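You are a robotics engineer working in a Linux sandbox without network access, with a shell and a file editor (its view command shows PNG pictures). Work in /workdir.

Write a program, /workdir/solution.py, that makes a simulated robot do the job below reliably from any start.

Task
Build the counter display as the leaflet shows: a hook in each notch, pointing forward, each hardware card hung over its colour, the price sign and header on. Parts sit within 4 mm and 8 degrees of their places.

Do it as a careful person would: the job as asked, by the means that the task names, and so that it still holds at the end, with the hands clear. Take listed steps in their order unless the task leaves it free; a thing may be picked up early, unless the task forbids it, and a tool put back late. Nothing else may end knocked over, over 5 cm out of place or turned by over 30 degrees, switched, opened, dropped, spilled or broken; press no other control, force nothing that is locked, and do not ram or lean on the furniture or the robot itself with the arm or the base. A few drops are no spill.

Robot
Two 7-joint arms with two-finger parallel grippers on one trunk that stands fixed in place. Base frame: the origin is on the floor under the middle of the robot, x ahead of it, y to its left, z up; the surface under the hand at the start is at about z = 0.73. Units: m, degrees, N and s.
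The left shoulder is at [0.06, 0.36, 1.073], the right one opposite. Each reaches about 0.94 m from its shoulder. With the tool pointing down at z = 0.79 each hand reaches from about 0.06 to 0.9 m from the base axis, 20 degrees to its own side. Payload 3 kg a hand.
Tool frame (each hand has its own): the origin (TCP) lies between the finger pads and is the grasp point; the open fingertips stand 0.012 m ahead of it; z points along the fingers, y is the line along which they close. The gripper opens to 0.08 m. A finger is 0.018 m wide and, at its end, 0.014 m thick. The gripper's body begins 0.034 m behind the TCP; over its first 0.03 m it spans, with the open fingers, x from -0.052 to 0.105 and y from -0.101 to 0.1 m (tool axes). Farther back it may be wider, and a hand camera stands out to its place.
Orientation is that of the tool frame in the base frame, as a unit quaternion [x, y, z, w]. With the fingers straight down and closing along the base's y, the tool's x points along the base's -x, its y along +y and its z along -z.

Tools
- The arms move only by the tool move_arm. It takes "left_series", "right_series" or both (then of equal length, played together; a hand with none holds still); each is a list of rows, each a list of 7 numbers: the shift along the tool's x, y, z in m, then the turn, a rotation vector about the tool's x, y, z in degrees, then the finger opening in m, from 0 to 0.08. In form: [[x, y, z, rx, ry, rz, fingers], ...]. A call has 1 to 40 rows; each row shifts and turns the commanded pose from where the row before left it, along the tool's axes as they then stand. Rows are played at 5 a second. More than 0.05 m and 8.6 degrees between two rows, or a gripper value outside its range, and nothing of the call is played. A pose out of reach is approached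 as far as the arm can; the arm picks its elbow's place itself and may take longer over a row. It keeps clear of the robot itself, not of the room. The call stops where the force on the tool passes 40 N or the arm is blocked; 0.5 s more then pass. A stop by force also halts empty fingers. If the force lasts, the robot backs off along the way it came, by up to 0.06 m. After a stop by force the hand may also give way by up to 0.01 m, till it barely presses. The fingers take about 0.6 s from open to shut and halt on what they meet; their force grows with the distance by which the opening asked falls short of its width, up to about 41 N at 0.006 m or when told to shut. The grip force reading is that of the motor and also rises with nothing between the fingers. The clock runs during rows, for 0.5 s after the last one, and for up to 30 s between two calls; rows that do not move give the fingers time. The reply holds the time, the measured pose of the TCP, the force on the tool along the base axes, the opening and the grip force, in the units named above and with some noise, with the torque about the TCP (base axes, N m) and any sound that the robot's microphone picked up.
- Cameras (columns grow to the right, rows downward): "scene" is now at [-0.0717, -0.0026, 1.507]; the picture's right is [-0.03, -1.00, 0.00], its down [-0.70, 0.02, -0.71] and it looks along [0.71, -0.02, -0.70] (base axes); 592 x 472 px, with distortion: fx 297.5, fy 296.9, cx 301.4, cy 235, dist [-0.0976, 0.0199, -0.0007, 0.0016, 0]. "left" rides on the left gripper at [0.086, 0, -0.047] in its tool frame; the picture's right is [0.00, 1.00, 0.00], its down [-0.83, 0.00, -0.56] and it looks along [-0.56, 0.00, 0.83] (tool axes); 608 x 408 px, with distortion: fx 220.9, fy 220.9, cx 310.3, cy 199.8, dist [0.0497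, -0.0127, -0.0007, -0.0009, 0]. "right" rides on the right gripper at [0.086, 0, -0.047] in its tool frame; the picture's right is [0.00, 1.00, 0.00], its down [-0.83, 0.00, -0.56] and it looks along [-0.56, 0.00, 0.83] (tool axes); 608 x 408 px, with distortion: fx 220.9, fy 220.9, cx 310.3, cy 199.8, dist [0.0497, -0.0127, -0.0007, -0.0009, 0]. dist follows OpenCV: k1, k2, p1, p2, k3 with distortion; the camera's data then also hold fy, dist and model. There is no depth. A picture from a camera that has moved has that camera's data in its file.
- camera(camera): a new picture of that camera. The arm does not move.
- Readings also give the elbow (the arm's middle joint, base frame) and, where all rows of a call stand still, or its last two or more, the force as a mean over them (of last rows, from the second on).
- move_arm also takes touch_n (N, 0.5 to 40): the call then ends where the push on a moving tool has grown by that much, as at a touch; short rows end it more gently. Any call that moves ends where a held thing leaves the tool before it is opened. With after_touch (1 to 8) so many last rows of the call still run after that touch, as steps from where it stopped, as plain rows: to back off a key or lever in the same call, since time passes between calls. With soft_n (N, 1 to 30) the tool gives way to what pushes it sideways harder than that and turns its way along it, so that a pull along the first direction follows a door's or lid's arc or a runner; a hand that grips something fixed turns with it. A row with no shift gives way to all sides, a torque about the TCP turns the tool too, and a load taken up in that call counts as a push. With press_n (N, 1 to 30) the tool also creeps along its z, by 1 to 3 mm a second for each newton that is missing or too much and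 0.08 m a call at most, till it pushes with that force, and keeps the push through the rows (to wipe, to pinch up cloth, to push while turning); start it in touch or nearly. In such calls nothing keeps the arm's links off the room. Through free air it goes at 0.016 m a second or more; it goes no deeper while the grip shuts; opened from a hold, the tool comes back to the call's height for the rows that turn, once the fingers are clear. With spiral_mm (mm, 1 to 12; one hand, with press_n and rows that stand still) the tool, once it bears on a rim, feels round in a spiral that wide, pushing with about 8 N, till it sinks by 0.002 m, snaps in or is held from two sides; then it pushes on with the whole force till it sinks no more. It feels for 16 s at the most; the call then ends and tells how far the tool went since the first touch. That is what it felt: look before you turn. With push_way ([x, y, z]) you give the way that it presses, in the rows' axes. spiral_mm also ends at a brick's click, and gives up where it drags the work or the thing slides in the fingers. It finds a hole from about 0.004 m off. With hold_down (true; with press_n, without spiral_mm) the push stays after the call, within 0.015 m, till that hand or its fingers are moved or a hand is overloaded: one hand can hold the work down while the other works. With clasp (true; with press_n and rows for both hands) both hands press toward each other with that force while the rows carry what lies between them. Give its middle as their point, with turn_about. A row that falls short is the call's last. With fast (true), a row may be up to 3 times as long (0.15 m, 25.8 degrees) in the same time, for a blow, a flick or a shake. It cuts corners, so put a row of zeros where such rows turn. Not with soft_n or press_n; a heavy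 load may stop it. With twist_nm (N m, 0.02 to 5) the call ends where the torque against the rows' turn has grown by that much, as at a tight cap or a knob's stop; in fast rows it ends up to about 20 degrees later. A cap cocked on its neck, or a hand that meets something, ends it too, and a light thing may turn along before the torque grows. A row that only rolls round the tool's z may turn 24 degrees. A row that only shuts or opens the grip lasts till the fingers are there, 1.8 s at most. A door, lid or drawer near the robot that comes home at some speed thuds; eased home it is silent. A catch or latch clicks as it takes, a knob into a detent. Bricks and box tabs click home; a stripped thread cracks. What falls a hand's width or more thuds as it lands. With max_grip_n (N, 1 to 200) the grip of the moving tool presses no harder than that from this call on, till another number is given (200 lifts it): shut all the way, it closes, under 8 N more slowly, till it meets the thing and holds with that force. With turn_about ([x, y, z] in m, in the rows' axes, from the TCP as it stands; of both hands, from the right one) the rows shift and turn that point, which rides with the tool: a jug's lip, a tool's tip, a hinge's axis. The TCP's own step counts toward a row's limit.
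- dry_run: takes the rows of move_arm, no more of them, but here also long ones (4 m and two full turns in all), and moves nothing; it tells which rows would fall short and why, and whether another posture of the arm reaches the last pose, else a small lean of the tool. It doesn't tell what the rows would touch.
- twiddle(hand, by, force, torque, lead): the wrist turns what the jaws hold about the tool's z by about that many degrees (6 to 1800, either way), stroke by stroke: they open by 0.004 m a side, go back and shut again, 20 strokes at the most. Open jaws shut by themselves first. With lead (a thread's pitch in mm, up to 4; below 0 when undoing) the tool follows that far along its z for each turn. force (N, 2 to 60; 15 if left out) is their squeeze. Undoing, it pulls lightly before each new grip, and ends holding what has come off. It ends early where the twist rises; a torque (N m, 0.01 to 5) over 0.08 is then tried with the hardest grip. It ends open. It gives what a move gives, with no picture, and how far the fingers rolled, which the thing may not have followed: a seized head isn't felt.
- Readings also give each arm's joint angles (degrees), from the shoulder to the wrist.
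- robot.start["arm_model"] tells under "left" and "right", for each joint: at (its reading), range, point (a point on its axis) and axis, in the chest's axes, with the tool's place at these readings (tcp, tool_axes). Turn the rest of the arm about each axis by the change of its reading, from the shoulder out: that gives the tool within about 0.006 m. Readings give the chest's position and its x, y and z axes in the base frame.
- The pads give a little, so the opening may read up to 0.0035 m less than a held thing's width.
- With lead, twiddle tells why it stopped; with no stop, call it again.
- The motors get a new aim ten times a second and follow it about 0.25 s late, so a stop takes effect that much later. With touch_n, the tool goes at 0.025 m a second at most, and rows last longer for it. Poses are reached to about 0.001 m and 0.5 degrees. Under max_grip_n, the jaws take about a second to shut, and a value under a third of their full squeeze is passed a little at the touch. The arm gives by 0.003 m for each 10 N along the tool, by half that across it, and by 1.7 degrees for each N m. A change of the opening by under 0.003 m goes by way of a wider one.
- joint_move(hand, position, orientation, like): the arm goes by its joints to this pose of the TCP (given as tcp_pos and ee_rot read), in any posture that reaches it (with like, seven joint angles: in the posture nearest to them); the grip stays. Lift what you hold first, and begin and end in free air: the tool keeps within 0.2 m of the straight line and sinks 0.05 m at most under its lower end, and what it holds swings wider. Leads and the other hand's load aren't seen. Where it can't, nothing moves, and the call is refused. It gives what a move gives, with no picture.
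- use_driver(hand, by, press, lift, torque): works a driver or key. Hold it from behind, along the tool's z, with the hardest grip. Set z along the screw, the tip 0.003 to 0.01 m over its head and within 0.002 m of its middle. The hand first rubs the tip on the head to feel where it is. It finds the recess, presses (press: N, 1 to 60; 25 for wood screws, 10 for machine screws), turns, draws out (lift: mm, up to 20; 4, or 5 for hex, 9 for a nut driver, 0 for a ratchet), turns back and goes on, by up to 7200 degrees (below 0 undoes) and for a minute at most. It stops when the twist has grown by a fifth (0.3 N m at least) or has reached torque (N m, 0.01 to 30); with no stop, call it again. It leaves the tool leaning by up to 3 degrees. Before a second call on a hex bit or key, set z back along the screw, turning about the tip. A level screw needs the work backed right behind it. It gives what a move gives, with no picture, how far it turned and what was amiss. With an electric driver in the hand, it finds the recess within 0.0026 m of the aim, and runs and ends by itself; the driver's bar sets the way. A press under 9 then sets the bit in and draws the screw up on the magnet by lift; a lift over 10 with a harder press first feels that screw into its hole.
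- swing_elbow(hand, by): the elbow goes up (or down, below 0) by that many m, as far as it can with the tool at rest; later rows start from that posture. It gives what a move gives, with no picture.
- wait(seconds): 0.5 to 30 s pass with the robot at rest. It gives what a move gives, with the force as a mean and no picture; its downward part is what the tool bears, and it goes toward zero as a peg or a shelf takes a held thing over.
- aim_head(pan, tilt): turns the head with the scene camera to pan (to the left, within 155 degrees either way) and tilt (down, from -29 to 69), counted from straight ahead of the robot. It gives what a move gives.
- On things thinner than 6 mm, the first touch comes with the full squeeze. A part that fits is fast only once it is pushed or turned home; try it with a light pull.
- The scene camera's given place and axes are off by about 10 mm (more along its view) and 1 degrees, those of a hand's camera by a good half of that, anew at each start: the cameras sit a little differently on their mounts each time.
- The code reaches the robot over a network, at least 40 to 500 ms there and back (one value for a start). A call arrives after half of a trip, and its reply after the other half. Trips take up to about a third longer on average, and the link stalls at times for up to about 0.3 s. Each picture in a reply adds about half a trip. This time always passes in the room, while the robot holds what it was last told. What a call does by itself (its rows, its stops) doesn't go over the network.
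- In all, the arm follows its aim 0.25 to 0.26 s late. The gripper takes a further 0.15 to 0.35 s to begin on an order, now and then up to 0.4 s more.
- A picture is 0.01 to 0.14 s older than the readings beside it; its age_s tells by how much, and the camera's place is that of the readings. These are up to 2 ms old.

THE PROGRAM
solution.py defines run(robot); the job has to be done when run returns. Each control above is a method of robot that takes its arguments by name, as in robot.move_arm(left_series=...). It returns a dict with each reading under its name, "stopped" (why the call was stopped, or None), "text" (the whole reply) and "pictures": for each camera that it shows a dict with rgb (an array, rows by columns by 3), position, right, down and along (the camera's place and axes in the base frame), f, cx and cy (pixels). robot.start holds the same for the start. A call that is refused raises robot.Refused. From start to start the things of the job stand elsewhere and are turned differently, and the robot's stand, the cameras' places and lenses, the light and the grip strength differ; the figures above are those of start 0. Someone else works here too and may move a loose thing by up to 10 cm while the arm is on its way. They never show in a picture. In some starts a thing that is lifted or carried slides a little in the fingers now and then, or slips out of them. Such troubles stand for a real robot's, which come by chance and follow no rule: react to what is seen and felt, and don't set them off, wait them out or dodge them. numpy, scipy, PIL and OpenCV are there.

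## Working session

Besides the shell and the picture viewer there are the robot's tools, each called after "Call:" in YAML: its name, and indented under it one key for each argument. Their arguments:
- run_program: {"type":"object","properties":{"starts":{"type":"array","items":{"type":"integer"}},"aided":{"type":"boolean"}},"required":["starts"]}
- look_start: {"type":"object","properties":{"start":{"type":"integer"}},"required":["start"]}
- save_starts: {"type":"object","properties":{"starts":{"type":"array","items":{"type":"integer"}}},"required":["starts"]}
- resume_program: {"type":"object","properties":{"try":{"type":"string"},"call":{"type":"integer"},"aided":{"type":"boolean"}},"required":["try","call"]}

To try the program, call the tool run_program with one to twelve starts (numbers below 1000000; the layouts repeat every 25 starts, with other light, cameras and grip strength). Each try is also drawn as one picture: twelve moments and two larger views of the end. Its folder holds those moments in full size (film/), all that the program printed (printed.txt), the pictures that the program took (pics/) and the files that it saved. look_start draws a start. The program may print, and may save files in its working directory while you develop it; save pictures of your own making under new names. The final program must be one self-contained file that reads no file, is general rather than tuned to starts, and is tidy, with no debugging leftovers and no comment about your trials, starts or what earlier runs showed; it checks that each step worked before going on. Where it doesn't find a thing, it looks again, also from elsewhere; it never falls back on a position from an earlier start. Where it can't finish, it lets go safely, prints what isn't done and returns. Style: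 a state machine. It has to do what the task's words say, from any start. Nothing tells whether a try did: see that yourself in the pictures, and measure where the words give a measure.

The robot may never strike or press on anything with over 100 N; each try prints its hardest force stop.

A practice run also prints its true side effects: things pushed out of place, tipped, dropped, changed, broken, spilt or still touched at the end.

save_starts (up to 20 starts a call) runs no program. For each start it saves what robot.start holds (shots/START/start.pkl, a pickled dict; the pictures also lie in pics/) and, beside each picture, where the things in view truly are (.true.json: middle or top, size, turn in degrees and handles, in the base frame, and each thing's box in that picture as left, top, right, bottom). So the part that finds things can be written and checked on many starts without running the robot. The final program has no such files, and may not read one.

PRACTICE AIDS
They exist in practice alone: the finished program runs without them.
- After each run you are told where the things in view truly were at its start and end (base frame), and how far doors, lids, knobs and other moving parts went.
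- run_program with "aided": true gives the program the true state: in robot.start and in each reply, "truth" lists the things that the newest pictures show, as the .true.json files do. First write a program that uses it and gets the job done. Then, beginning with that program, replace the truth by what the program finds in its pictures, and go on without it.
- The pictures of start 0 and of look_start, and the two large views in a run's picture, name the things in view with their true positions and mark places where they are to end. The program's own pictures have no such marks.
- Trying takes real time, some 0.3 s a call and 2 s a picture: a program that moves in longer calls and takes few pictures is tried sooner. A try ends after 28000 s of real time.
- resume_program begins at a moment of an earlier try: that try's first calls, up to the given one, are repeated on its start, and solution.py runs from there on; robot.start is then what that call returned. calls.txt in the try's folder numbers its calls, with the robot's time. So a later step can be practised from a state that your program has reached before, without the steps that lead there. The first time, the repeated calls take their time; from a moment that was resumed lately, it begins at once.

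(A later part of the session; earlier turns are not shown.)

```bash
cd /workdir && cat src/d_kit.py src/f_world.py
```

```text
# ---------------------------------------------------------------- the hand and the kit (sizes in mm)

FINGER_SPARE = 0.004
STANDOFF = 0.06
PAD = np.array([(x, 0, z) for x in np.linspace(-8, 8, 13) for z in np.linspace(-5, 11, 13)]) / 1000
HAND_BODY = boxes_of(box(19, 101, (-50, -35)), box(24, 103, (-105, -46)), box((-53, -20), 20, (-80, -36)),
                     box((76, 114), 17, (-84, -42)), box((20, 95), 10, (-108, -70)), box(44, 100, (-150, -104)),
                     paint=Paint.ROBOT)


def finger_boxes(opening):
    steps = (((0, 14.6), (-6, 12.5)), ((5, 20), (-14, -1)), ((9, 26), (-26, -11)), ((10, 27), (-42, -20)))
    return boxes_of(*[box(9 + (z[1] < -5), side * (500 * opening + np.array(y)), z) for side in (-1, 1) for y, z in steps],
                    paint=Paint.ROBOT)


def hand_boxes(opening, sweep=0.0, margin=0.0):
    """Fingers, palm and wrist in the tool frame, drawn back by `sweep`; `margin` pads all but the fingers."""
    hand = finger_boxes(opening) + HAND_BODY.grown(margin)
    return Boxes(moved(hand.poses, -Z * sweep / 2), hand.halves + Z * sweep / 2, hand.paints)


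class Grips:
    """Ways to hold a part, one row for each.

    poses, widths: the tool in the part's frame and the width held, with the fingers shut
    takes, spans: the same for the open fingers, before the part has turned into line with them
    points: where the part is pinched; merits: how well
    firm: whether it is held well enough to be fitted in its place
    """

    def __init__(self, **columns):
        vars(self).update(columns)

    def __len__(self):
        return len(self.widths)

    def __add__(self, other):
        return Grips(**{name: np.concatenate([column, vars(other)[name]]) for name, column in vars(self).items()})

    def only(self, which):
        return Grips(**{name: column[which] for name, column in vars(self).items()})

    def but(self, **columns):
        return Grips(**{**vars(self), **columns})

    def taking(self):
        return self.but(poses=self.takes, widths=self.spans)

    def gaps(self, T, obstacles, most, sweep=STANDOFF):
        """Room that the open hand has on its way to or from each grip on a part at T."""
        room = np.zeros(len(self))
        for width in np.unique(self.widths):
            these = self.widths == width
            hand = hand_boxes(min(width + 2 * FINGER_SPARE, 0.08), sweep, 0.004)
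            room[these] = hand.gaps(T @ self.poses[these], obstacles, most)
        return room


class Kind:
    """A kind of part.

    holds: (point, closing axis, width, merit) of the places where the fingers may take it
    twins: the motions that leave it looking the same
    stable, shaky: those of its axes that may point up; it is set aside only with a stable one up
    """

    def __init__(self, name, shape, holds, twins, stable, shaky):
        self.name, self.shape, self.holds = name, shape, holds
        self.twins = [np.eye(4)] + twins
        self.rests = np.array([self.resting(up) for up in (*stable, *shaky)])
        self.stable = [self.resting(np.array(up)) for up in sorted({tuple(np.round(twin[:3, :3] @ up))
                                                                    for up in stable for twin in self.twins})]

    def resting(self, up):
        """Its pose on a level surface, with its middle over the origin."""
        T = inv(frame(self.shape.middle, up, np.eye(3)[np.abs(up).argmin()]))
        return moved(T, -Z * apply(T, self.shape.corners)[:, 2].min())

    def pinch(self, poses, width):
        """For each tool pose in the part's frame: how well the pads hold it, whether at all, and whether firmly."""
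        touched = np.einsum("nij,pj->npi", poses[:, :3, :3], PAD + Y * (width / 2 - 0.001)) + poses[:, None, :3, 3]
        touched = (self.shape.solid.distance(touched.reshape(-1, 3)) < 0).reshape(len(poses), -1)
        count = touched.sum(1)
        centre = touched @ PAD / np.maximum(count, 1)[:, None]
        spread = np.sqrt(np.maximum(touched @ (PAD ** 2).sum(1) / np.maximum(count, 1) - (centre ** 2).sum(1), 0))
        bite = np.where(touched, 0.012 - PAD[:, 2], 0).max(1)
        return (spread / 0.006 + np.minimum(bite, 0.012) / 0.012, count >= 3,
                (count >= 4) & (spread > 0.002) & (bite > 0.003))

    def grips(self):
        found = []
        for point, axis, width, merit in self.holds:
            point, width = np.array(point) / 1000, width / 1000
            facing = frame(point, np.roll(axis, 1), np.roll(axis, 2))
            poses = np.array([facing @ turn(Y, degrees) @ shift(z=depth) for degrees in range(0, 360, 15)
                              for depth in np.arange(-20.8, 2, 1.2) / 1000])
            merits, held, firm = self.pinch(poses, width)
            free = held & (hand_boxes(width + 0.001, 0, 0.004).gaps(poses, self.shape.solid, 0.001) > 3e-4)
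            found += [(poses[k] @ turn(Z, roll), width, merit + merits[k], point, firm[k] and merit > -1)
                      for k in np.flatnonzero(free) for roll in (0, 180)]
        poses, widths, merits, points, firm = map(np.array, zip(*found))
        grips = Grips(poses=poses, widths=widths, takes=poses, spans=widths, merits=merits, points=points, firm=firm)
        return grips.only(grips.gaps(np.eye(4), self.shape.solid, 0.001) > 3e-4)


def polygon(corners):
    return list(zip(corners, np.roll(corners, 1, 0)))


def card_shape(colour):
    turns = np.radians(np.arange(0, 360, 30))
    lines = []
    for x in (-1.15, 1.15):
        lines += polygon(np.c_[np.full(len(turns), x), 5.3 * np.cos(turns), HOLE_Z + 5.3 * np.sin(turns)])
        lines += [((x, -23, z), (x, 23, z)) for z in (14, 23)]
    return Shape({colour: [box(1, 23, 46)]},
                 {Paint.TEAL: [box(1.1, 23, (14, 23))],
                  Paint.ANY: [box(1.1, 4.5, (HOLE_Z - 4.5, HOLE_Z + 4.5)), box(1.1, 11, (-30, 6))]},
                 lines, clear=[box(7, 15.5, (-34.2, 10.2))])


HALF_TURN = [turn(Z, 180)]
POST_Y = (-150, 150)
NOTCH_Y = (-102, -34, 34, 102)
PATCHES = {Paint.RED: 102, Paint.YELLOW: 34, Paint.BLUE: -34, Paint.GREEN: -102}
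PATCH_X, PLINTH_TOP, SOCKET_X, SLOT_X = 55, 16, 85, 23
SHOULDER, BAR_HEIGHT, HOLE_Z = 150, 20, 32

POST = Kind("post", Shape({Paint.BROWN: [box(9, 9, (0, SHOULDER)), box(6, 6, (SHOULDER, 187)), box(4.7, 4.7, (187, 190))]}),
            [((0, 0, z), axis, 18, -abs(z - 95) / 300) for z in (25, 70, 100, 130) for axis in (X, Y)]
            + [((0, 0, 172), axis, 12, -0.4) for axis in (X, Y)],
            [turn(Z, degrees) for degrees in (90, 180, 270)], [X], [Z])

PRICE = Kind("price sign", Shape({Paint.WHITE: [box(2, 35, (0, 42))]},
                                 {Paint.ANY: [box(2.1, 28, (29, 37))], Paint.DIGITS: [box(2.1, 17, (8, 26))]}),
             [((0, y, 32), X, 4, -abs(y) / 100) for y in (-20, 0, 20)] + [((0, 0, z), Y, 70, -0.3) for z in (18, 31)],
             HALF_TURN, [], [Z, X, Y])

CROSSBAR = Kind("crossbar", Shape({Paint.WHITE: [box(7, 138, (0, BAR_HEIGHT))]
                                   + [wall for y in POST_Y for wall in tube(0, y, (12, 12), (6.5, 6.5), (0, BAR_HEIGHT))]
                                   + [box(7, (y + s * 10, y + s * 13), (BAR_HEIGHT, 24)) for y in NOTCH_Y for s in (-1, 1)]}),
                [((0, y, 11), X, 14, -abs(y) / 250) for y in (-118, -68, -34, 0, 34, 68, 118)]
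                + [((0, y, 11), X, 24, -0.8) for y in POST_Y]
                + [((0, y, 10), Z, 20, -0.2 - abs(y) / 250) for y in (-68, 0, 68)],
                HALF_TURN, [Z, X], [-Z])

HEADER = Kind("header", Shape({Paint.TEAL: [box(3, 138, (17, 66))],
                               Paint.ORANGE: [box(12, (y - 12, y + 12), (0, 30)) for y in POST_Y]}),
              [((0, y, 54), X, 6, -abs(y) / 250) for y in (-110, -70, -35, 0, 35, 70, 110)]
              + [((0, y, 41.5), Z, 49, -0.2 - abs(y) / 250) for y in (-70, 0, 70)],
              HALF_TURN, [Z], [X])

HOOK = Kind("hook", Shape({Paint.BLACK: [box(10.5, 8, (21, 24)), box((7.6, 10.5), 8, (0, 21)), box((-10.5, -7.6), 8, (0, 21))]},
                          rods=[((-10.5, 0, 3.3), (-59, 0, 3.3), 1.6), ((-59, 0, 3.3), (-68, 0, 8.8), 1.6)],
                          spacing=0.002),
            [((0, 0, 17), Y, 16, 0), ((0, 0, 15), X, 21, 0)] + [((x, 0, 12), Z, 24, -1.5) for x in (-8, 8)]
            + [((x, 0, 3.3), axis, 3.2, -2) for x in (-26, -45) for axis in (Y, Z)],
            [], [Z, Y, -Y], [-Z])

CARD = Kind("card", card_shape(Paint.ANY),
            [((0, 0, z), Y, 46, 0) for z in (-34, -14, 6)] + [((0, 0, 32), Y, 46, -1)] + [((x, 0, -12), Y, 31, 0) for x in (-4, 4)]
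            + [((x, y, -12), Z, 44.4, -0.1) for x in (-4, 4) for y in (-8, 8)],
            HALF_TURN, [X], [Z, -Z, Y])

PLINTH = Shape({Paint.TEAL: [box((7.5, 116.5), 169.5, (0, PLINTH_TOP))],
                Paint.ORANGE: [wall for y in POST_Y for wall in tube(SOCKET_X, y, (14.3, 14.3), (11.3, 11.3), (PLINTH_TOP, 52))]
                + tube(SLOT_X, 0, (6.6, 40), (2.8, 36.5), (PLINTH_TOP, 24.6))},
               {colour: [box((PATCH_X - 11, PATCH_X + 11), (y - 21, y + 21), (PLINTH_TOP, PLINTH_TOP + 1))]
                for colour, y in PATCHES.items()},
               [line for y in PATCHES.values() for line in polygon([(PATCH_X + 11 * a, y + 21 * b, PLINTH_TOP + 1.01)
                                                                    for a, b in ((-1, -1), (1, -1), (1, 1), (-1, 1))])],
               spacing=0.004)

BOARD = Shape({Paint.BOARD: [box(170, 440, (-10, 0))]}, {Paint.WHITE: [box((-165, -150), (320, 431), (0, 0.1))]}, spacing=0.01)
HOLDERS = boxes_of(*[wall for y in (240, 320) for wall in tube(100, y, (17.7, 17.7), (11, 11), (0, 22.4))],
                   *[box((x - 5.5, x + 5.5), (y - 29, y + 29), (0, 10.5)) for x in (-12, 84) for y in (-255, -345)],
                   *tube(-100, -300, (6, 41), (3, 37), (0, 10.3)),
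                   *[box((-85, -35), (y - 5, y + 5), (0, 8)) for y in (-68, 68)], paint=Paint.BROWN)
TABLE = boxes_of(box((-210, 550), 600, (-60, -10)), paint=Paint.TABLE)
STAND = [box((3, 45), 210, (25, 220)), box((45, 100), 210, (55, 140))]
LEAFLET = Shape({Paint.WHITE: [box((0, 3), 210, (0, 297))]}, {Paint.WHITE: STAND}, clear=STAND, spacing=0.01)
LEAFLET_LEAN = 30
TABLE_HEIGHT, TOLERANCE = 0.73, (0.004, 8)
UNSEEN_TABLE = boxes_of(box((450, 1400), 900, (0, 950)), box((900, 1400), 900, (0, 1010)))
UNSEEN_THINGS = boxes_of(box((-110, 190), 400, (0, 195)), box(200, 470, (0, 80)), box((230, 450), 430, (0, 270)))


# ---------------------------------------------------------------- what is known of the table

class Trouble(Exception):
    """A step did not go as planned."""


class Part:
    """`misses` lists the grips that came to nothing, as tool poses in the part's frame."""

    def __init__(self, kind, colour=None):
        self.kind, self.colour = kind, colour
        self.shape = card_shape(colour) if colour else kind.shape
        self.name = f"{colour.name.lower()} {kind.name}" if colour else kind.name
        self.pose = self.last_seen = None
        self.misses, self.missing = [], False

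    @property
    def solid(self):
        return self.shape.solid.carried(self.pose)

    @property
    def middle(self):
        return apply(self.pose, self.shape.middle)

    def marks(self, T=None):
        """Some points strewn over the part, where it is or else at T."""
        return apply(self.pose if T is None else T, self.shape.skin[:30])

    def like(self, T):
        """Of the poses in which the part looks as it does now, the one nearest to T."""
        return min((self.pose @ twin for twin in self.kind.twins), key=lambda same: gap(same, T)[1])

    def nearest(self, T):
        """Of the poses in which the part would look as at T, the one nearest to its own."""
        return min((T @ twin for twin in self.kind.twins), key=lambda same: gap(same, self.pose)[1])

    def miss(self, T):
        """How far the part's middle is from where it would be at T, and by how much it is turned."""
        middle = pose(self.shape.middle)
        return gap(self.like(T) @ middle, T @ middle)


class Place:
    """Where a part is to end (mm, in the board's frame), and the places whose parts carry it.

    way: the offsets by which a part leaves the place; at the last but one it is just free
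    play: how far it may be off along each axis at that point and still go in; 0 along the way itself
    drop: how far over the place it is let go, where the fingers have no room lower down or nothing may be pressed
    """

    def __init__(self, name, kind, home, way, play, supports=(), drop=0, colour=None):
        self.name, self.kind, self.colour, self.supports, self.drop = name, kind, colour, supports, drop / 1000
        self.home, self.way, self.play = pose(np.array(home) / 1000), np.array(way) / 1000, np.array(play) / 1000
        self.part, self.setbacks, self.tries = None, 0, 0

    def takes(self, part):
        return part.kind is self.kind and part.colour is self.colour

    def carried(self):
        return all(support.part for support in self.supports)


def leaflet_places():
    """The places in the leaflet's order."""
    def upward(depth):
        return [(0, 0, depth + 6), (0, 0, depth + 27)]

    bar_z = PLINTH_TOP + SHOULDER
    hook_z, header_z = bar_z - 1, bar_z + BAR_HEIGHT
    posts = [Place(f"{side} post", POST, (SOCKET_X, y, PLINTH_TOP), upward(36), (2, 2, 0))
             for side, y in zip(("right", "left"), POST_Y)]
    price = Place("price sign", PRICE, (SLOT_X, 0, PLINTH_TOP), upward(9), (0.8, 1.5, 0))
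    bar = Place("crossbar", CROSSBAR, (SOCKET_X, 0, bar_z), upward(40), (1.6, 1.6, 0), posts)
    hooks = {y: Place(f"hook over {colour.name.lower()}", HOOK, (SOCKET_X, y, hook_z), upward(23), (0.6, 2, 0), [bar], 6)
             for colour, y in reversed(PATCHES.items())}
    over_the_tip = [(0, 0, 3.7), (-28, 0, 3.7), (-38, 0, 8.7), (-47, 0, 9.2), (-66, 0, 9.2)]
    cards = [Place(f"{colour.name.lower()} card", CARD, (PATCH_X, y, hook_z - HOLE_Z - 0.4), over_the_tip, (0, 3, 3),
                   [hooks[y]], 1.5, colour) for colour, y in PATCHES.items()]
    header = Place("header", HEADER, (SOCKET_X, 0, header_z), upward(20), (1.6, 1.6, 0), posts)
    return [*posts, price, bar, *hooks.values(), *cards, header]


class World:
    """The board's pose, the leaflet, the parts and their places; a pose is None while it is not known.

    `plinth` is the board's pose again, as the hand that works at the display has last measured it."""

    def __init__(self):
        self.board = self.plinth = None
        self.leaflet = Part(Kind("leaflet", LEAFLET, [], [], [], []))
        self.parts = ([Part(kind) for kind in (CROSSBAR, HEADER, POST, POST, PRICE)]
                      + [Part(CARD, colour) for colour in PATCHES] + [Part(HOOK) for _ in NOTCH_Y])
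        self.places = leaflet_places()

    def known(self, *without):
        return [part for part in (self.leaflet, *self.parts) if part.pose is not None and part not in without]

    def place_of(self, part):
        return next((place for place in self.places if place.part is part), None)

    def loose(self, *without):
        return [part for part in self.known(self.leaflet, *without) if not self.place_of(part)]

    def vacate(self, part):
        for place in self.places:
            if place.part is part:
                place.part = None

    def lose(self, part):
        self.vacate(part)
        part.pose, part.last_seen = None, part.last_seen if part.pose is None else part.pose

    def take_stock(self):
        """Note which part sits in which place; one that has been found to sit well has the benefit of the doubt."""
        for place in self.places:
            seat = self.seat(place)
            place.part = next((part for part in self.known() if place.carried() and place.takes(part)
                               and within(part.miss(seat), *np.multiply(TOLERANCE, 1.5 if part is place.part else 0.9))), None)

    def seat(self, place):
        """The pose in which a part fits the place, as its supports really stand."""
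        home = self.plinth @ place.home
        if not place.supports or not place.carried():
            return home
        if len(place.supports) == 1:
            support = place.supports[0]
            return support.part.like(self.board @ support.home) @ inv(support.home) @ place.home
        right, left = (apply(support.part.pose, POST.shape.high * Z) for support in place.supports)
        return frame((*(right + left)[:2] / 2, home[2, 3]), Z, np.cross(left - right, Z))

    def ground(self):
        return (TABLE + BOARD.solid).carried(self.board)

    def sunk(self, shape, poses):
        """How deep the shape reaches into the board or the table at each pose."""
        on_board = np.float32(inv(self.board) @ poses)
        x, y, z = (on_board[:, :3, :3] @ np.float32(shape.corners.T) + on_board[:, :3, 3:]).transpose(1, 0, 2)
        inside = np.minimum(BOARD.high[0] - np.abs(x), BOARD.high[1] - np.abs(y))
        return np.maximum(np.where(inside > 0, np.minimum(inside, -z), -1), BOARD.low[2] - z).max(1)

    def things(self, *without):
        """All that stands on the board and the table."""
        return sum((part.solid for part in self.known(*without)), (HOLDERS + PLINTH.solid).carried(self.board))

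    def obstacles(self, *without):
        """What the arms must keep clear of; before the first survey, all the room in which things may stand."""
        if self.board is None:
            return UNSEEN_TABLE
        if self.leaflet.pose is None:
            return self.ground() + UNSEEN_THINGS.carried(self.board)
        return self.ground() + self.things(*without)

    def shown(self, *without):
        """The leaflet and the parts, as a camera sees them."""
        return sum((part.shape.shown.carried(part.pose) for part in self.known(*without)), Boxes())

    def drawn(self, *without):
        """All that is known, as a camera sees it."""
        if self.board is None:
            return Boxes()
        return (TABLE + BOARD.shown + HOLDERS + PLINTH.shown).carried(self.board) + self.shown(*without)
```

```bash
cd /workdir && cat src/g_arm.py; cat dev/mock.py
```

```text
# ---------------------------------------------------------------- moving the arms

class Rig:
    """The robot with its latest readings."""

    def __init__(self, robot, world):
        self.robot, self.world, self.readings = robot, world, robot.start
        self.arms = [Arm(self, "left"), Arm(self, "right")]
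        self.arms[0].other, self.arms[1].other = self.arms[::-1]

    def ask(self, control, **arguments):
        """Run one control and tell why it stopped early, if it did."""
        try:
            self.readings = getattr(self.robot, control)(**arguments)
        except self.robot.Refused as refusal:
            raise Trouble(f"{control} was refused: {refusal}") from None
        return self.readings["stopped"]


class Arm:
    """One arm. `aim` is the commanded pose; `load` is the part that it holds, and `grip` tells how."""

    def __init__(self, rig, side):
        self.rig, self.world, self.side, self.other = rig, rig.world, side, None
        start = rig.readings
        self.chain = Chain(start["arm_model"][side], pose(start["chest position"], np.array(start["chest axes"]).T))
        self.outward = -self.chain.inward * Y
        self.aim, self.opening = self.pose, float(np.clip(self.width, 0, 0.08))
        self.load = self.grip = None
        parked = frame(self.chain.shoulder + (0.36, 0, -0.02) + 0.12 * self.outward, -Z, -X)
        self.parked = self.chain.solve(parked, self.chain.seeds(parked[None])[0, :1], 100)[0][0]

    def reading(self, name):
        return self.rig.readings[f"{self.side}_{name}"]

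    @property
    def pose(self):
        return pose(self.reading("tcp_pos"), Rotation.from_quat(self.reading("ee_rot")).as_matrix())

    @property
    def posture(self):
        return np.radians(self.reading("joint angles"))

    @property
    def width(self):
        return self.reading("grip_width")

    @property
    def force(self):
        return np.array(self.reading("ft_force"))

    def hand(self):
        """The hand and what it holds, in the tool frame."""
        if self.load is None:
            return hand_boxes(self.width)
        return hand_boxes(self.width) + self.load.shape.solid.carried(inv(self.grip.poses[0]))

    def links(self, posture=None):
        centres = self.chain.balls((self.posture if posture is None else posture)[None])[0]
        return Boxes([pose(c) for c in centres], np.outer(self.chain.ball_radii, np.ones(3)) * 0.9, Paint.ROBOT)

    def body(self):
        return self.links() + hand_boxes(self.width).carried(self.pose)

    def link_room(self, Q, obstacles):
        centres = self.chain.balls(Q)
        return (obstacles.distance(centres.reshape(-1, 3)).reshape(len(Q), -1) - self.chain.ball_radii).min(1)

    def room(self, Q, obstacles):
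        """Least gap between the arm, with its load, and the obstacles in each posture."""
        return np.minimum(self.link_room(Q, obstacles), self.hand().gaps(self.chain.tool(Q), obstacles, 0.04))

    def reach(self, paths, obstacles, start=None):
        """For each path of tool poses, the best postures to follow it with and their cost (infinite if none)."""
        if start is None:
            seeds = self.chain.seeds(paths[:, 0])
            seeds = np.concatenate([seeds, np.tile(self.posture, (len(paths), 1, 1))], 1)
        else:
            seeds = np.tile(start, (len(paths), 1, 1))
        count = seeds.shape[1]
        Q = np.repeat(seeds.reshape(-1, 1, 7), paths.shape[1], 1)
        cost = np.zeros(len(Q))
        live = np.arange(len(Q))
        for k in range(paths.shape[1]):
            if not len(live):
                break
            before = Q[live, max(k - 1, 0)]
            Q[live, k], good = self.chain.solve(paths[live // count, k], before)
            if k or start is not None:
                good &= np.abs(Q[live, k] - before).max(1) < np.radians(50)
            room = self.link_room(Q[live, k], obstacles)
            cost[live] = np.maximum(cost[live], self.chain.strain(Q[live, k]) + np.maximum(0.03 - room, 0) * 30)
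            live = live[good & (room > 0.006)]
        cost = np.where(np.isin(np.arange(len(Q)), live), cost, np.inf) + 0.1 * np.abs(Q[:, 0] - self.posture).max(1)
        best = cost.reshape(-1, count).argmin(1) + count * np.arange(len(paths))
        return Q[best], cost[best]

    def route(self, goal):
        """Postures that lead to the goal with room to spare, if there are any."""
        if np.abs(goal - self.posture).max() < np.radians(0.3):
            return []
        obstacles = self.world.obstacles(self.load) + self.other.body()
        ends = np.array([self.posture, goal])
        end_poses, end_room = self.chain.tool(ends), self.room(ends, obstacles)
        targets, seeds = [], []
        for T, q in zip(end_poses, ends):
            home = unit((self.chain.shoulder - T[:3, 3]) * (1, 1, 0))
            for offset in (0.06 * Z, 0.12 * Z + 0.05 * home, 0.2 * Z + 0.12 * home, 0.03 * Z + 0.12 * home,
                           -0.08 * T[:3, 2], 0.3 * Z + 0.2 * home):
                targets.append(moved(T, offset))
                seeds.append(q)
        vias, good = self.chain.solve(np.array(targets), seeds)
        middle = ends.mean(0) * (1, 0, 1, 0, 1, 1, 1) + np.radians([[0, a, 0, b, 0, 0, 0] for a, b in ((0, 100), (15, 85))])
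        nodes = np.vstack([ends, vias[good], middle, self.parked])
        lever = np.array([0.8, 0.8, 0.5, 0.6, 0.3, 0.3, 0.2])

        @functools.cache
        def free(a, b):
            Q = np.linspace(nodes[a], nodes[b], 3 + int(np.abs(nodes[a] - nodes[b]) @ lever / 0.015))
            away = np.linalg.norm(self.chain.tool(Q)[:, None, :3, 3] - end_poses[:, :3, 3], axis=2)
            need = np.minimum((np.minimum(0.7 * end_room, end_room - 0.001) + 0.2 * away).min(1), 0.03)
            return bool((self.room(Q, obstacles) > need).all())

        lengths = np.abs(nodes[:, None] - nodes) @ lever + 0.3
        routes = [(0, *via, 1) for count in range(4) for via in itertools.permutations(range(2, len(nodes)), count)]
        for route in sorted(routes, key=lambda r: sum(lengths[a, b] for a, b in zip(r, r[1:]))):
            if all(free(a, b) for a, b in zip(route, route[1:])):
                return nodes[list(route[1:])]
        return None

    def follow(self, way):
        for posture in way:
            self.swing(posture)

    def travel(self, goal):
        """Go to a posture by the joints, round all that is known to stand in the way."""
        way = self.route(goal)
        if way is None:
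            raise Trouble(f"the {self.side} arm finds no free way")
        self.follow(way)

    def swing(self, posture):
        """Move straight by the joints; where the robot will not, go by halves and in the end by rows."""
        start = self.posture
        poses = self.chain.tool(np.linspace(start, posture, 9))
        points, target = poses[:, :3, 3], poses[-1]
        bulge = np.linalg.norm(points - np.linspace(points[0], points[-1], 9), axis=1).max()
        try:
            if bulge > 0.15 or points[:, 2].min() < points[[0, -1], 2].min() - 0.035:
                raise Trouble("the way bends too much for one move")
            stopped = self.rig.ask("joint_move", hand=self.side, position=target[:3, 3].tolist(),
                                   orientation=Rotation.from_matrix(target[:3, :3]).as_quat().tolist(),
                                   like=np.degrees(posture).tolist())
        except Trouble:
            if np.abs(posture - start).max() > np.radians(30):
                self.swing((start + posture) / 2)
                return self.swing(posture)
            stopped = self.glide(*poses[2::2])
        else:
            self.arrive(target, stopped)
        if stopped or gap(self.pose, target)[0] > 0.01:
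            raise Trouble(f"the {self.side} arm was stopped on its way: {stopped}")

    def parked_now(self):
        return np.abs(self.parked - self.posture).max() < np.radians(8)

    def park(self):
        if not self.parked_now():
            self.travel(self.parked)

    def arrive(self, target, stopped):
        """Keep track of the commanded pose and of the load after a move."""
        distance, degrees = gap(self.pose, target)
        self.aim = self.pose if stopped or distance > 0.004 or degrees > 2 else target
        if self.load is not None:
            self.load.pose = self.pose @ inv(self.grip.poses[0])
            if self.width < 0.4 * self.grip.widths[0]:
                lost, self.load = self.load, None
                self.world.lose(lost)
                raise Trouble(f"the {lost.name} has slipped out of the {self.side} hand")

    def glide(self, *targets, step=0.02, opening=None, **options):
        """Move the tool in straight lines through the targets; tells why it stopped early, if it did."""
        self.opening = self.opening if opening is None else float(min(opening, 0.08))
        poses = [self.aim]
        for target in targets:
            distance, degrees = gap(poses[-1], target)
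            count = int(max(1, np.ceil(distance / step), np.ceil(degrees / 6)))
            poses += [between(poses[-1], target, (k + 1) / count) for k in range(count)]
        for first in range(0, len(poses) - 1, 40):
            stretch = poses[first:first + 41]
            steps = [untwist(inv(a) @ b) for a, b in zip(stretch, stretch[1:])]
            rows = [[*v[:3].tolist(), *np.degrees(v[3:]).tolist(), self.opening] for v in steps]
            stopped = self.rig.ask("move_arm", **{f"{self.side}_series": rows}, **options)
            self.arrive(stretch[-1], stopped)
            if stopped:
                return stopped
        return None

    def settle(self, target, within=0.0003):
        """Take out what is left of the tool's lag behind a pose in free air."""
        for _ in range(3):
            distance, degrees = gap(self.pose, target)
            if distance < within and degrees < 0.25:
                break
            self.glide(self.aim @ inv(self.pose) @ target)

    def feel(self, *targets, step=0.004, force=5):
        """Move so that the tool truly passes through the targets, and end at a touch; tells whether it touched."""
        lag = self.aim @ inv(self.pose)
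        return bool(self.glide(*[lag @ target for target in targets], step=step, touch_n=force))

    def fingers(self, opening):
        if abs(min(opening, 0.08) - self.opening) > 5e-4:
            self.glide(self.aim, opening=opening)

    def withdraw(self, distance):
        return distance > 0 and self.feel(self.pose @ shift(z=-distance), step=0.005, force=8)

    def hold(self, part, grip, tool):
        """Note that the fingers hold a part, with the tool at this pose in its frame."""
        self.load, part.pose = part, self.pose @ inv(tool)
        self.grip = grip.but(poses=tool[None], takes=tool[None], spans=grip.widths)

    def release(self):
        self.load = None
        self.fingers(self.grip.widths[0] + 2 * FINGER_SPARE)
"""kinematic mock robot for shaking out logic errors: python mock.py LAYOUT [trouble rate] [seed]"""
import os,sys,json,pickle,copy
sys.path.insert(0,'/workdir/dev')
import tracer
from tracer import *
def truth(s):
    out={}
    for c in ['scene','left','right']:
        for t in json.load(open(f'/workdir/shots/{s}/pics/000_{c}.true.json'))['things']: out[t['name'],tuple(t['centre'])]=t
    return list(out.values())
COL=np.array([(90,90,90)]+[np.mean(PALETTE[p],0) for p in list(Paint)[1:-1]]+[(60,60,62)],np.float32)
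class Mock:
    class Refused(Exception): pass
    def __init__(s,n,rate,seed):
        s.start=pickle.load(open(f'/workdir/shots/{n}/start.pkl','rb')); s.w=w=World(); s.rate=rate; s.rnd=np.random.default_rng(seed)
        w.board,w.leaflet.pose,ps=pickle.load(open('/workdir/dev/lay%d.pkl'%n,'rb')); w.plinth=w.board
        for p,T in zip(w.parts,ps): p.pose=T
        rig=Rig(s,w); s.ch={a.side:a.chain for a in rig.arms}; s.q={a.side:a.posture for a in rig.arms}; s.wd={h:0.08 for h in s.q}
        s.aim={h:s.tool(h) for h in s.q}; s.load={h:None for h in s.q}; s.t=0; s.lens={}
        s.mount={a.side:inv(a.pose)@given_pose(s.start['pictures'][a.side]) for a in rig.arms}
        for c,p in s.start['pictures'].items():
            L=s.lens[c]=Lens(p); px=np.stack(np.meshgrid(np.arange(L.width*1.5),np.arange(L.height*1.5)),-1); px=(px+0.5)/1.5-0.5
            L.grid=np.ascontiguousarray(L.rays(px).T.reshape(3,*px.shape[:2]),np.float32); L.focus=L.focus*3; L.centre=(L.centre+0.5)*3
    def tool(s,h): return s.ch[h].tool(s.q[h][None])[0]
    def reply(s,stopped=None):
        r=dict(t=s.t,stopped=stopped,text='',pictures={})
        for h in s.q:
            T=s.tool(h); r.update({h+'_tcp_pos':T[:3,3].tolist(),h+'_ee_rot':Rotation.from_matrix(T[:3,:3]).as_quat().tolist(),h+'_joint angles':np.degrees(s.q[h]).tolist(),h+'_grip_width':s.wd[h],h+'_ft_force':[0,0,0],h+'_ft_torque':[0,0,0]})
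        return r
    def aim_head(s,pan,tilt): return s.reply()
    def carry(s,h):
        if s.load[h]: s.load[h][0].pose=s.tool(h)@s.load[h][1]
    def obst(s,p):
        o=s.w.obstacles(p)
        if p and p.kind is CARD: o=o.only(o.paints!=Paint.STEEL)
        if p and p.kind is HEADER: o=o.only(~((o.paints==Paint.BROWN)&(o.poses[:,2,3]>0.9)))
        return o
    def depth(s,h,wd=None):
        p=s.load[h] and s.load[h][0]; d=hand_boxes(wd or s.wd[h]).grown(-0.0005).gaps(s.tool(h)[None],s.w.obstacles(p),0.01)[0]
        return min(d,p.shape.solid.gaps(p.pose[None],s.obst(p),0.01)[0]) if p else d
    def drop(s,p):
        if p.kind is CARD:
            for pl in s.w.places:
                if pl.kind is CARD and within(p.miss(s.w.board@pl.home),0.008,15): p.pose=moved(p.pose,Z*((s.w.board@pl.home)[2,3]-p.pose[2,3])); return
        P=np.array([moved(p.pose,-z*Z) for z in np.arange(0,0.4,0.0003)]); g=p.shape.solid.gaps(P,s.obst(p),0.001); k=(g<min(g[0],0)-0.0004).argmax()
        if k>50:
            print('   MOCK: fell',p.name,k*0.3)
            for _ in range(200):
                T=moved(turn(Z,s.rnd.uniform(0,360))@(p.kind.stable or p.kind.rests[1:])[0],[*(p.middle[:2]+s.rnd.normal(0,0.04,2)),0.74])
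                if p.shape.solid.gaps(T[None],s.w.things(p),0.01)[0]>0.002 and p.shape.solid.gaps(T[None],s.w.ground(),0.01)[0]<0.001: p.pose=T; return
        p.pose=P[max(k-1,0)]
    def joint_move(s,hand,position,orientation,like):
        T=pose(position,Rotation.from_quat(orientation).as_matrix()); q,ok=s.ch[hand].solve(T,np.radians([like])); q0=s.q[hand]; d0=min(s.depth(hand),0)
        if not ok[0]: q=np.radians([like])
        for k,qq in enumerate(np.linspace(q0,q[0],12)):
            s.q[hand]=qq; s.carry(hand); s.aim[hand]=s.tool(hand)
            if s.depth(hand)<d0-0.001: print('   MOCK: HIT in joint move',s.depth(hand)); break
            if k==6 and s.load[hand] and s.rnd.random()<s.rate:
                p,G=s.load[hand]
                if s.rnd.random()<0.3: print('   MOCK: slip',p.name); s.load[hand]=None; s.wd[hand]=0; s.drop(p); return s.reply('slipped')
                v=np.r_[s.rnd.normal(0,0.003,3)*(1,0,0.5),0,s.rnd.normal(0,0.1),0]; s.load[hand]=(p,twist(v)@G); print('   MOCK: slide',p.name,v*U)
        s.t+=3
        if not s.load[hand] and s.rnd.random()<s.rate/2:
            for p in s.w.parts:
                if np.linalg.norm(p.middle-T[:3,3])<0.09 and p.middle[2]<0.765 and p.kind in(HOOK,CARD,CROSSBAR):
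                    N=moved(p.pose,[*s.rnd.uniform(-0.05,0.05,2),0])
                    if p.shape.solid.gaps(N[None],s.w.things(p),0.01)[0]>0.002 and abs(p.shape.solid.gaps(N[None],s.w.ground(),0.01)[0])<0.001: p.pose=N; print('   MOCK: moved',p.name); break
        return s.reply()
    def move_arm(s,touch_n=None,**k):
        h='left' if 'left_series' in k else 'right'; rows=k[h+'_series']; assert 1<=len(rows)<=40; s.t+=0.5
        for r in rows:
            assert np.linalg.norm(r[:3])<=0.05 and np.linalg.norm(r[3:6])<=8.6 and 0<=r[6]<=0.08,r
            d0=min(s.depth(h),0); q0=s.q[h]; s.t+=0.2
            aim=s.aim[h]@twist(np.r_[r[:3],np.radians(r[3:6])]); s.q[h]=s.ch[h].solve(aim,q0[None])[0][0]; s.carry(h)
            if s.depth(h)<min(d0-0.0001,-0.0008):
                s.q[h]=q0; s.carry(h); s.aim[h]=s.tool(h); return s.reply('changed by as much' if touch_n else 'force')
            s.aim[h]=aim
            if s.load[h] and r[6]>s.wd[h]: p=s.load[h][0]; s.load[h]=None; s.drop(p)
            if not s.load[h]:
                if r[6]==0 and s.wd[h]>0:
                    T=s.tool(h); best=None
                    for p in s.w.parts:
                        g=p.kind.grips; L=inv(p.pose)@T
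                        d=np.linalg.norm(g.poses[:,:3,3]-L[:3,3],axis=1)+0.01*np.abs(g.poses[:,:3,:3]-L[:3,:3]).max((1,2))
                        for tw in p.kind.twins[1:0]: pass
                        if d.min()<0.012 and (not best or d.min()<best[0]): best=(d.min(),p,g.only([d.argmin()]))
                    if best:
                        _,p,g=best; v=untwist(inv(g.poses[0])@inv(p.pose)@T)*(1,0,1,0,1,0); s.load[h]=(p,inv(g.poses[0]@twist(v))); s.wd[h]=g.widths[0]-0.0005; s.carry(h); continue
                s.wd[h]=r[6]
        return s.reply()
    def camera(s,camera):
        p=dict(s.start['pictures'][camera]); p.pop('tag',None); b=s.w.drawn()
        for h in s.q:
            b+=(finger_boxes(s.wd[h]) if h==camera else hand_boxes(s.wd[h])).carried(s.tool(h))
        if camera!='scene':
            C=s.tool(camera)@s.mount[camera]; p.update(position=C[:3,3],right=C[:3,0],down=C[:3,1],along=C[:3,2])
        v=View.__new__(View); v.given=given_pose(p); v.lens=L=s.lens[camera]; d,paints=v.render(b)
        d=np.minimum(d,3); P=(L.grid*d).transpose(1,2,0); n=unit(cross(np.diff(P,axis=0,append=P[-1:]),np.diff(P,axis=1,append=P[:,-1:])))@v.given[:3,:3].T
        im=COL[paints]*(0.8+0.3*np.abs(n[...,2:])-0.15*np.abs(n[...,:1])); im=cv2.GaussianBlur(np.float32(im),(0,0),0.8)
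        p['rgb']=np.uint8(np.clip(cv2.resize(im,(L.width,L.height),interpolation=cv2.INTER_AREA)+s.rnd.normal(0,1.5,(L.height,L.width,1)),0,255))
        r=s.reply(); r['pictures']={camera:p}; r['truth']=[dict(name=q.name,centre=q.middle.tolist(),yaw=0,tilt=round(angle(q.pose[:3,2],Z))) for q in s.w.parts]; return r
if __name__=='__main__':
    n=int(sys.argv[1]); rate=float((sys.argv[2:] or [0])[0]); seed=int((sys.argv[3:] or [0])[0])
    d='/workdir/runs/mock%d_%d'%(n,seed); shutil.rmtree(d,ignore_errors=True); os.makedirs(d); os.chdir(d); sys.stdout=open('printed.txt','w',1); sys.stderr=sys.stdout
    tracer.OPT.update(troubles=99,seconds=9999); m=Mock(n,rate,seed); tracer.run(m)
    m.w.take_stock(); print('TRUE:',[p.name for p in m.w.places if not p.part] or 'all in place')
```

```bash
cd /workdir && cat src/h_plan.py
```

```text
# ---------------------------------------------------------------- choosing grips and stations

SPOTS = np.array([shift(x, y) @ turn(Z, degrees) for x in np.arange(-0.15, 0.05, 0.015)
                  for y in np.arange(-0.4, 0.41, 0.025) for degrees in range(0, 360, 30)])


class Site:
    """Where a part is taken from or brought to; `way` lists the offsets by which it leaves that pose."""

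    def __init__(self, T, way=(0.05 * Z,), place=None):
        self.pose, self.way, self.place = T, np.array(way, float), place

    def paths(self, grips):
        """Tool poses for each grip: drawn back, at the part, then along its way out."""
        at = self.pose @ grips
        return np.stack([at @ shift(z=-STANDOFF), at] + [moved(at, offset) for offset in self.way], 1)


def sites_at(world, place):
    """The sites of a place, one for each way round that its part fits."""
    seat = world.seat(place) @ shift(z=place.drop)
    return [Site(seat @ twin, (place.way - place.drop * Z) @ seat[:3, :3].T, place) for twin in place.kind.twins]


def site_of(world, part):
    """A part's present site: it leaves upward, unless it is a card that hangs on a hook."""
    for place in world.places:
        if part.kind is place.kind is CARD and place.supports[0].part:
            seat = world.seat(place)
            if part.miss(seat)[0] < 0.035:
                way = apply(seat, place.way) - part.pose[:3, 3]
                return Site(part.pose, [offset for offset in way if offset @ seat[:3, 0] < 0.002] or way[-1:])
    return Site(part.pose)


class Leg:
    """One transfer by one arm: its grip, its destination and its postures there."""

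    def __init__(self, part, arm, grip, destination, postures, score):
        self.part, self.arm, self.grip = part, arm, grip
        self.destination, self.postures, self.score = destination, postures, score


def families(grips):
    """A number for each way of facing the part and place along it."""
    keys = np.c_[np.round(grips.takes[:, :3, :3].reshape(-1, 9) * 20), np.round(grips.points / 0.03)]
    return np.unique(keys + 0.0, axis=0, return_inverse=True)[1].ravel()


def distinct(grips, scores, most):
    """Indices of the best grips, with only one of each family."""
    order = np.argsort(-scores)[:np.isfinite(scores).sum()]
    return order[np.sort(np.unique(families(grips.only(order)), return_index=True)[1])][:most] if len(order) else order


class Planner:
    """Finds a grip that suits both ends of a transfer, if need be with the part set down between."""

    def __init__(self, rig, part, things=None):
        self.rig, self.world, self.part, self.kind = rig, rig.world, part, part.kind
        self.ground, self.things = self.world.ground(), self.world.things(part) if things is None else things
        self.obstacles = self.ground + self.things

    def rate(self, arm, grips, site):
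        """How well each grip suits a site, before the arm's postures are known."""
        scores = arm.chain.ease(site.paths(grips.poses)).min(1)
        if site.place:
            scores[~grips.firm] = -np.inf
        live = np.flatnonzero(np.isfinite(scores))
        clear = grips.only(live).gaps(site.pose, self.ground, 0.002) > 0.0007
        scores[live[~clear]] = -np.inf
        live = live[clear]
        room = grips.only(live).gaps(site.pose, self.things, 0.005)
        for offset, share in itertools.product(site.way, (0.3, 0.65, 1)):
            room = np.minimum(room, grips.only(live).gaps(moved(site.pose, share * offset), self.things, 0.005, 0))
        scores[live] += np.where(room > 0.0007, (room - 0.005) * 100, -np.inf)
        return scores

    def feasible(self, arm, grips, scores, site):
        """Indices of the rated grips that the arm has postures for, and their scores less the cost of these."""
        chosen = distinct(grips, scores, 60)
        if not len(chosen):
            return chosen, np.zeros(0)
        family = families(grips)
        costs = np.full(family.max() + 1, np.inf)
        costs[family[chosen]] = arm.reach(site.paths(grips.poses[chosen]), self.obstacles)[1]
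        scores = scores - costs[family]
        return np.flatnonzero(np.isfinite(scores)), scores[np.isfinite(scores)]

    def askew(self):
        """Grips in which the open fingers stand askew to the part, which turns into line as they shut."""
        T, solid, grips = self.part.pose, self.kind.shape.solid, self.kind.grips
        grips = grips.only(np.abs((T @ grips.poses)[:, 2, 1]) < 0.7)
        grips = grips.only((T @ grips.poses)[:, 2, 2] < 0.1)
        closing = grips.poses[:, :3, 1]
        found = grips.only([])
        for axes, degrees in itertools.product((np.tile(T[2, :3], (len(grips), 1)), unit(np.cross(T[2, :3], closing))),
                                               (-33, -22, -11, 11, 22, 33)):
            turns = twist(np.c_[grips.points, np.radians(degrees) * axes]) @ twist(np.c_[-grips.points, 0 * axes])
            skew = grips.but(takes=turns @ grips.poses, merits=grips.merits - 1 - abs(degrees) / 20, firm=grips.firm & False)
            skew = skew.only(np.isfinite([arm.chain.ease(T @ skew.takes) for arm in self.rig.arms]).any(0))
            skew = skew.only(skew.taking().gaps(T, self.ground, 0.002, 0) > 0)
            for width in np.unique(skew.widths):
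                these = skew.only(skew.widths == width)
                for pad in (0, 4):
                    these = these.only(finger_boxes(width - 0.001).only([pad]).gaps(these.takes, solid, 0.001) < -0.001)
                turned = T @ these.takes @ inv(these.poses)
                these = these.only((solid.gaps(turned, self.things, 0.001) > -0.002)
                                   & (self.world.sunk(self.kind.shape, turned) < 0.007))
                for span in np.arange(width + 0.002, 0.073, 0.004):
                    these = these.but(spans=np.full(len(these), span))
                    clear = hand_boxes(span + 0.003, STANDOFF, 0.004).gaps(these.takes, solid, 0.001) > 0
                    found, these = found + these.only(clear), these.only(~clear)
        return found

    def pinned(self, things):
        """Whether one of the things lies on the part or hangs on its rod."""
        way, solid = site_of(self.world, self.part).way[0], self.part.shape.solid
        poses = np.array([moved(self.part.pose, share * way) for share in np.linspace(0, 1, 25)])
        gaps = solid.gaps(poses, things, 0.001)
        return gaps.min() < min(gaps[0], 0) - 0.0025 or solid.only(solid.paints == Paint.STEEL).gaps(poses[:1], things, 0)[0] < -0.007

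    def sources(self, askew=False):
        """For each arm that holds the part or can take it: its grips and their scores."""
        for arm in self.rig.arms:
            if arm.load is self.part:
                return [(arm, arm.grip, np.zeros(1))]
        site, found = site_of(self.world, self.part), []
        if self.pinned(self.things):
            return []
        grips = self.askew() if askew else self.kind.grips
        merits = grips.merits - 1.5 * sum(np.abs(grips.takes[:, :3, :3] - miss[:3, :3]).max((1, 2)) < 0.3
                                          for miss in self.part.misses)
        for arm in self.rig.arms:
            good, scores = self.feasible(arm, grips.taking(), self.rate(arm, grips.taking(), site) + merits, site)
            if len(good):
                found.append((arm, grips.only(good), scores))
        return found

    def any_sources(self):
        return self.sources() or self.sources(askew=True)

    def endings(self, sites):
        """For each arm and each site, the grips with which it can bring the part there, and their scores."""
        grips, found = self.kind.grips, []
        for arm, site in itertools.product(self.rig.arms, sites):
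            good, scores = self.feasible(arm, grips, self.rate(arm, grips, site) + grips.merits, site)
            if len(good):
                found.append((arm, grips.only(good), scores))
        return found

    def direct(self, sources, sites):
        """The best leg from the sources straight to one of the sites."""
        legs = []
        for (arm, grips, scores), site in itertools.product(sources, sites):
            scores = scores + self.rate(arm, grips, site)
            chosen = distinct(grips, scores, 12)
            if len(chosen):
                bring, costs = arm.reach(site.paths(grips.poses[chosen]), self.obstacles)
                legs += [Leg(self.part, arm, grips.only([k]), site, postures, scores[k] - cost)
                         for k, postures, cost in zip(chosen, bring, costs) if np.isfinite(cost)]
        return max(legs, key=lambda leg: leg.score, default=None)

    def spots(self, shunned, rest):
        """Free places on the board to set the part down in one way, and their merits."""
        shape, board = self.kind.shape, self.world.board
        poses = SPOTS @ rest
        corners = poses[:, :2, :3] @ shape.corners.T + poses[:, :2, 3:]
        poses = board @ poses[(np.abs(corners).max(2) < BOARD.high[:2] - 0.006).all(1)]
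        room = Boxes([pose(shape.middle)], [(shape.high - shape.low) / 2]).gaps(poses, self.things + shunned, 0.05)
        middles = poses[:, :3, :3] @ shape.middle + poses[:, :3, 3]
        merits = room * 15 - np.abs(middles[:, 1] - board[1, 3]) - np.linalg.norm(middles - self.part.middle, axis=1)
        return poses[room > 0.008], merits[room > 0.008]

    def promise(self, options, poses):
        """A quick guess at how well the best of the grips suits each pose; all these rest in the same way."""
        best = np.full(len(poses), -np.inf)
        for arm, grips, scores in options if len(poses) else ():
            chosen = distinct(grips, np.where(grips.gaps(poses[0], self.ground, 0.002) > 0.0007, scores, -np.inf), 30)
            if len(chosen):
                best = np.maximum(best, (arm.chain.ease(poses[:, None] @ grips.poses[chosen]) + scores[chosen]).max(1))
        return best

    def by_stop(self, sources, endings, stations=(), later=None, shunned=Boxes()):
        """A leg to a station, or to a spot on the board, from which one of the endings can take the part on.

        `later` is a planner for things as they will stand by then."""
        later = later or self
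        spots = [later.spots(self.things + shunned, rest) for rest in self.kind.stable]
        promise = np.concatenate([self.promise(sources, poses) + self.promise(endings, poses) for poses, _ in spots])
        poses, merits = map(np.concatenate, zip(*spots))
        order = np.argsort(-(merits + promise))[:np.isfinite(promise).sum()]
        order = order[np.unique(np.geomspace(1, len(order), 200).astype(int)) - 1] if len(order) else order
        found = []
        for site, merit in [(site, 1) for site in stations] + [(Site(poses[k], [0.04 * Z]), merits[k]) for k in order]:
            suits = all(any(np.isfinite(planner.rate(arm, grips, site)).any() for arm, grips, _ in options)
                        for planner, options in ((later, endings), (self, sources)))
            first = suits and self.direct(sources, [site])
            second = first and later.direct(endings, [site])
            if second:
                first.score += second.score + merit
                found.append(first)
            if len(found) >= 8:
                break
        return max(found, key=lambda leg: leg.score, default=None)

    def aside(self, sources, sites, later=None, shunned=Boxes()):
        """A leg to a spot from which the part can be brought to one of the sites, or at least be taken again."""
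        later = later or self
        anyhow = [(arm, self.kind.grips.only(self.kind.grips.firm), self.kind.grips.merits[self.kind.grips.firm])
                  for arm in self.rig.arms]
        endings = later.endings(sites)
        return (endings and self.by_stop(sources, endings, (), later, shunned)) or self.by_stop(sources, anyhow, (), later, shunned)

    def onward(self, site):
        """A leg that brings the held part to the site; a spot on the board may be missed by a little in height."""
        sites = [site] if site.place else [Site(moved(site.pose, rise * Z), site.way) for rise in (0, 0.003, 0.006)]
        return next(filter(None, (self.direct(self.sources(), [site]) for site in sites)), None)

    def anywhere(self):
        """A leg that lays the held part on a free spot: in a stable way if the hand allows, or else tilted as it is now."""
        (arm, grip, _), = self.sources()
        stable = itertools.product((0, 0.003, 0.006, 0.012), self.kind.stable)
        for rise, rest in (*stable, *itertools.product((0, 0.01, 0.025), [self.kind.resting(self.part.pose[2, :3])])):
            poses, merits = self.spots(Boxes(), rest)
            poses = moved(poses, rise * Z)
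            merits = merits + arm.chain.ease(poses @ grip.poses[0]) - [gap(T, self.part.pose)[1] / 100 for T in poses]
            legs = (self.direct(self.sources(), [Site(T, [0.04 * Z])]) for T in poses[np.argsort(-merits)[:20]])
            leg = next(filter(None, legs), None)
            if leg:
                return leg
        return None


class Strategy:
    """Decides which part to move next and where to: first those that the display would shut in, then the next in order.

    It answers with errands: a function that plans a leg from where the part is, and the leg that it gives now."""

    def __init__(self, rig):
        self.rig, self.world = rig, rig.world
        self.verdicts, self.slack = {}, 0.0

    def planner(self, part):
        """A planner for things as they stand; the hand may push loose parts aside by the slack."""
        loose = self.world.loose(part)
        small = [other for other in loose if other.kind in (HOOK, CARD)]
        return Planner(self.rig, part, sum((other.solid.grown(-self.slack) for other in small), self.world.things(part, *small)))

    def alone(self, part, filled=()):
        """A planner for the part with all loose parts gone and these places filled."""
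        built = [place.kind.shape.solid.carried(self.world.board @ place.home).grown(0.003) for place in filled if not place.part]
        return Planner(self.rig, part, sum(built, self.world.things(part, *self.world.loose())))

    def at_its_turn(self, part):
        places = self.world.places
        return self.alone(part, places[:max(k for k, place in enumerate(places) if place.takes(part))])

    def places_for(self, part):
        return [place for place in self.world.places if place.takes(part) and not place.part]

    def endangered(self, part):
        """Whether the part will be out of reach when its turn has come."""
        T, verdict = self.verdicts.get(part, (None, None))
        if T is None or part.miss(T)[0] > 0.003 or part.miss(T)[1] > 3:
            verdict = not self.at_its_turn(part).sources()
            self.verdicts[part] = part.pose, verdict
        return verdict

    def in_the_way(self, place, part):
        """The loose parts that lie where this one has to pass into the place."""
        poses = sites_at(self.world, place)[0].paths(np.eye(4)[None])[0, 1:]
        return [other for other in self.world.loose(part) if part.shape.solid.gaps(poses, other.solid, 0.002).min() < 0]

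    def send(self, part, place):
        """The next leg on a part's way to a place, if need be by way of a like place or of the board."""
        planner, sites = self.planner(part), sites_at(self.world, place)
        sources = planner.any_sources()
        leg = sources and planner.direct(sources, sites)
        endings = sources and not leg and planner.endings(sites)
        if endings:
            stations = [site for other in self.places_for(part) if other is not place and part.kind is POST
                        and not self.in_the_way(other, part) for site in sites_at(self.world, other)]
            leg = planner.by_stop(sources, endings, stations) or planner.aside(sources, [])
        return leg

    def clear(self, part, shunned=Boxes()):
        """The next leg on a part's way to a spot where it can be had at its turn."""
        planner = self.planner(part)
        sources = planner.any_sources()
        sites = [site for place in self.places_for(part)[:1] for site in sites_at(self.world, place)]
        return sources and planner.aside(sources, sites, self.at_its_turn(part), shunned)

    def hindrances(self, part, T, options):
        """For a few of the grips on the part at T: the loose parts in the hand's way, and the room that it needs."""
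        found = []
        for _, grips, scores in options:
            for k in distinct(grips, scores, 30):
                hand = hand_boxes(grips.spans[k] + 2 * FINGER_SPARE, STANDOFF, 0.005).carried(T @ grips.takes[k])
                hand += hand.carried(shift(z=0.04))
                others = [other for other in self.world.loose(part) if hand.gaps(np.eye(4)[None], other.solid, 0.002)[0] < 0.001]
                found.append((len(others) - 0.1 * scores[k], others, hand))
        return [(others, hand) for _, others, hand in sorted(found, key=lambda option: option[0])]

    def unblock(self, part, hindrances, place, depth=2):
        """An errand that takes one of the hindrances out of the way; `place` is the one that is due."""
        tried = set()
        for others, hand in hindrances:
            for other in others:
                if other not in tried:
                    tried.add(other)
                    plans = [functools.partial(self.clear, other, hand.grown(0.01))]
                    if place.takes(other) and self.alone(part, [place]).any_sources():
                        plans.insert(0, functools.partial(self.send, other, place))
                    errand = first_of(plans) or depth and self.uncover(other, place, depth - 1)
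                    if errand:
                        return errand
        return None

    def uncover(self, part, place, depth=2):
        """An errand that helps the hand to get at the part."""
        planner = self.planner(part)
        lying_on = [other for other in self.world.loose(part) if planner.pinned(other.solid)]
        if lying_on:
            return self.unblock(part, [(lying_on, part.solid.grown(0.05))], place, depth)
        if not planner.any_sources():
            return self.unblock(part, self.hindrances(part, part.pose, self.alone(part).any_sources()), place, depth)
        return None

    def rescue(self, place):
        """An errand that gets a part away from where it would be out of reach later."""
        errands = (first_of([functools.partial(self.clear, part)]) or self.uncover(part, place)
                   for part in self.world.loose() if not place.takes(part) and self.endangered(part))
        return next(filter(None, errands), None)

    def fill(self, place):
        """An errand that brings a part nearer to the place."""
        later = self.world.places[self.world.places.index(place):]
        parts = self.world.loose() + [other.part for other in later if other.part and other.kind is POST]
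        parts = [part for part in parts if place.takes(part)]
        for part in parts:
            intruders = [other for other in self.in_the_way(place, part) if other not in parts]
            if intruders:
                return self.unblock(part, [(intruders, Boxes())], place)
        parts = [part for part in parts if not self.in_the_way(place, part)]
        errands = [first_of([functools.partial(self.send, part, place)]) for part in parts]
        if any(errands):
            return max(filter(None, errands), key=lambda errand: errand[1].score + 10 * (errand[1].destination.place is place))
        site = sites_at(self.world, place)[0]
        errands = (self.uncover(part, place)
                   or self.unblock(part, self.hindrances(part, site.pose, self.alone(part).endings([site])), place)
                   for part in parts)
        return next(filter(None, errands), None)

    def errand(self, place):
        """What to do next while this place is due."""
        for step in (self.rescue, self.fill):
            for self.slack in (0.0, 0.003, 0.007):
                errand = step(place)
                if errand:
                    return errand
        return None


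def first_of(plans):
    """The first plan that yields a leg, and that leg."""
    for plan in plans:
        leg = plan()
        if leg:
            return plan, leg
    return None
```

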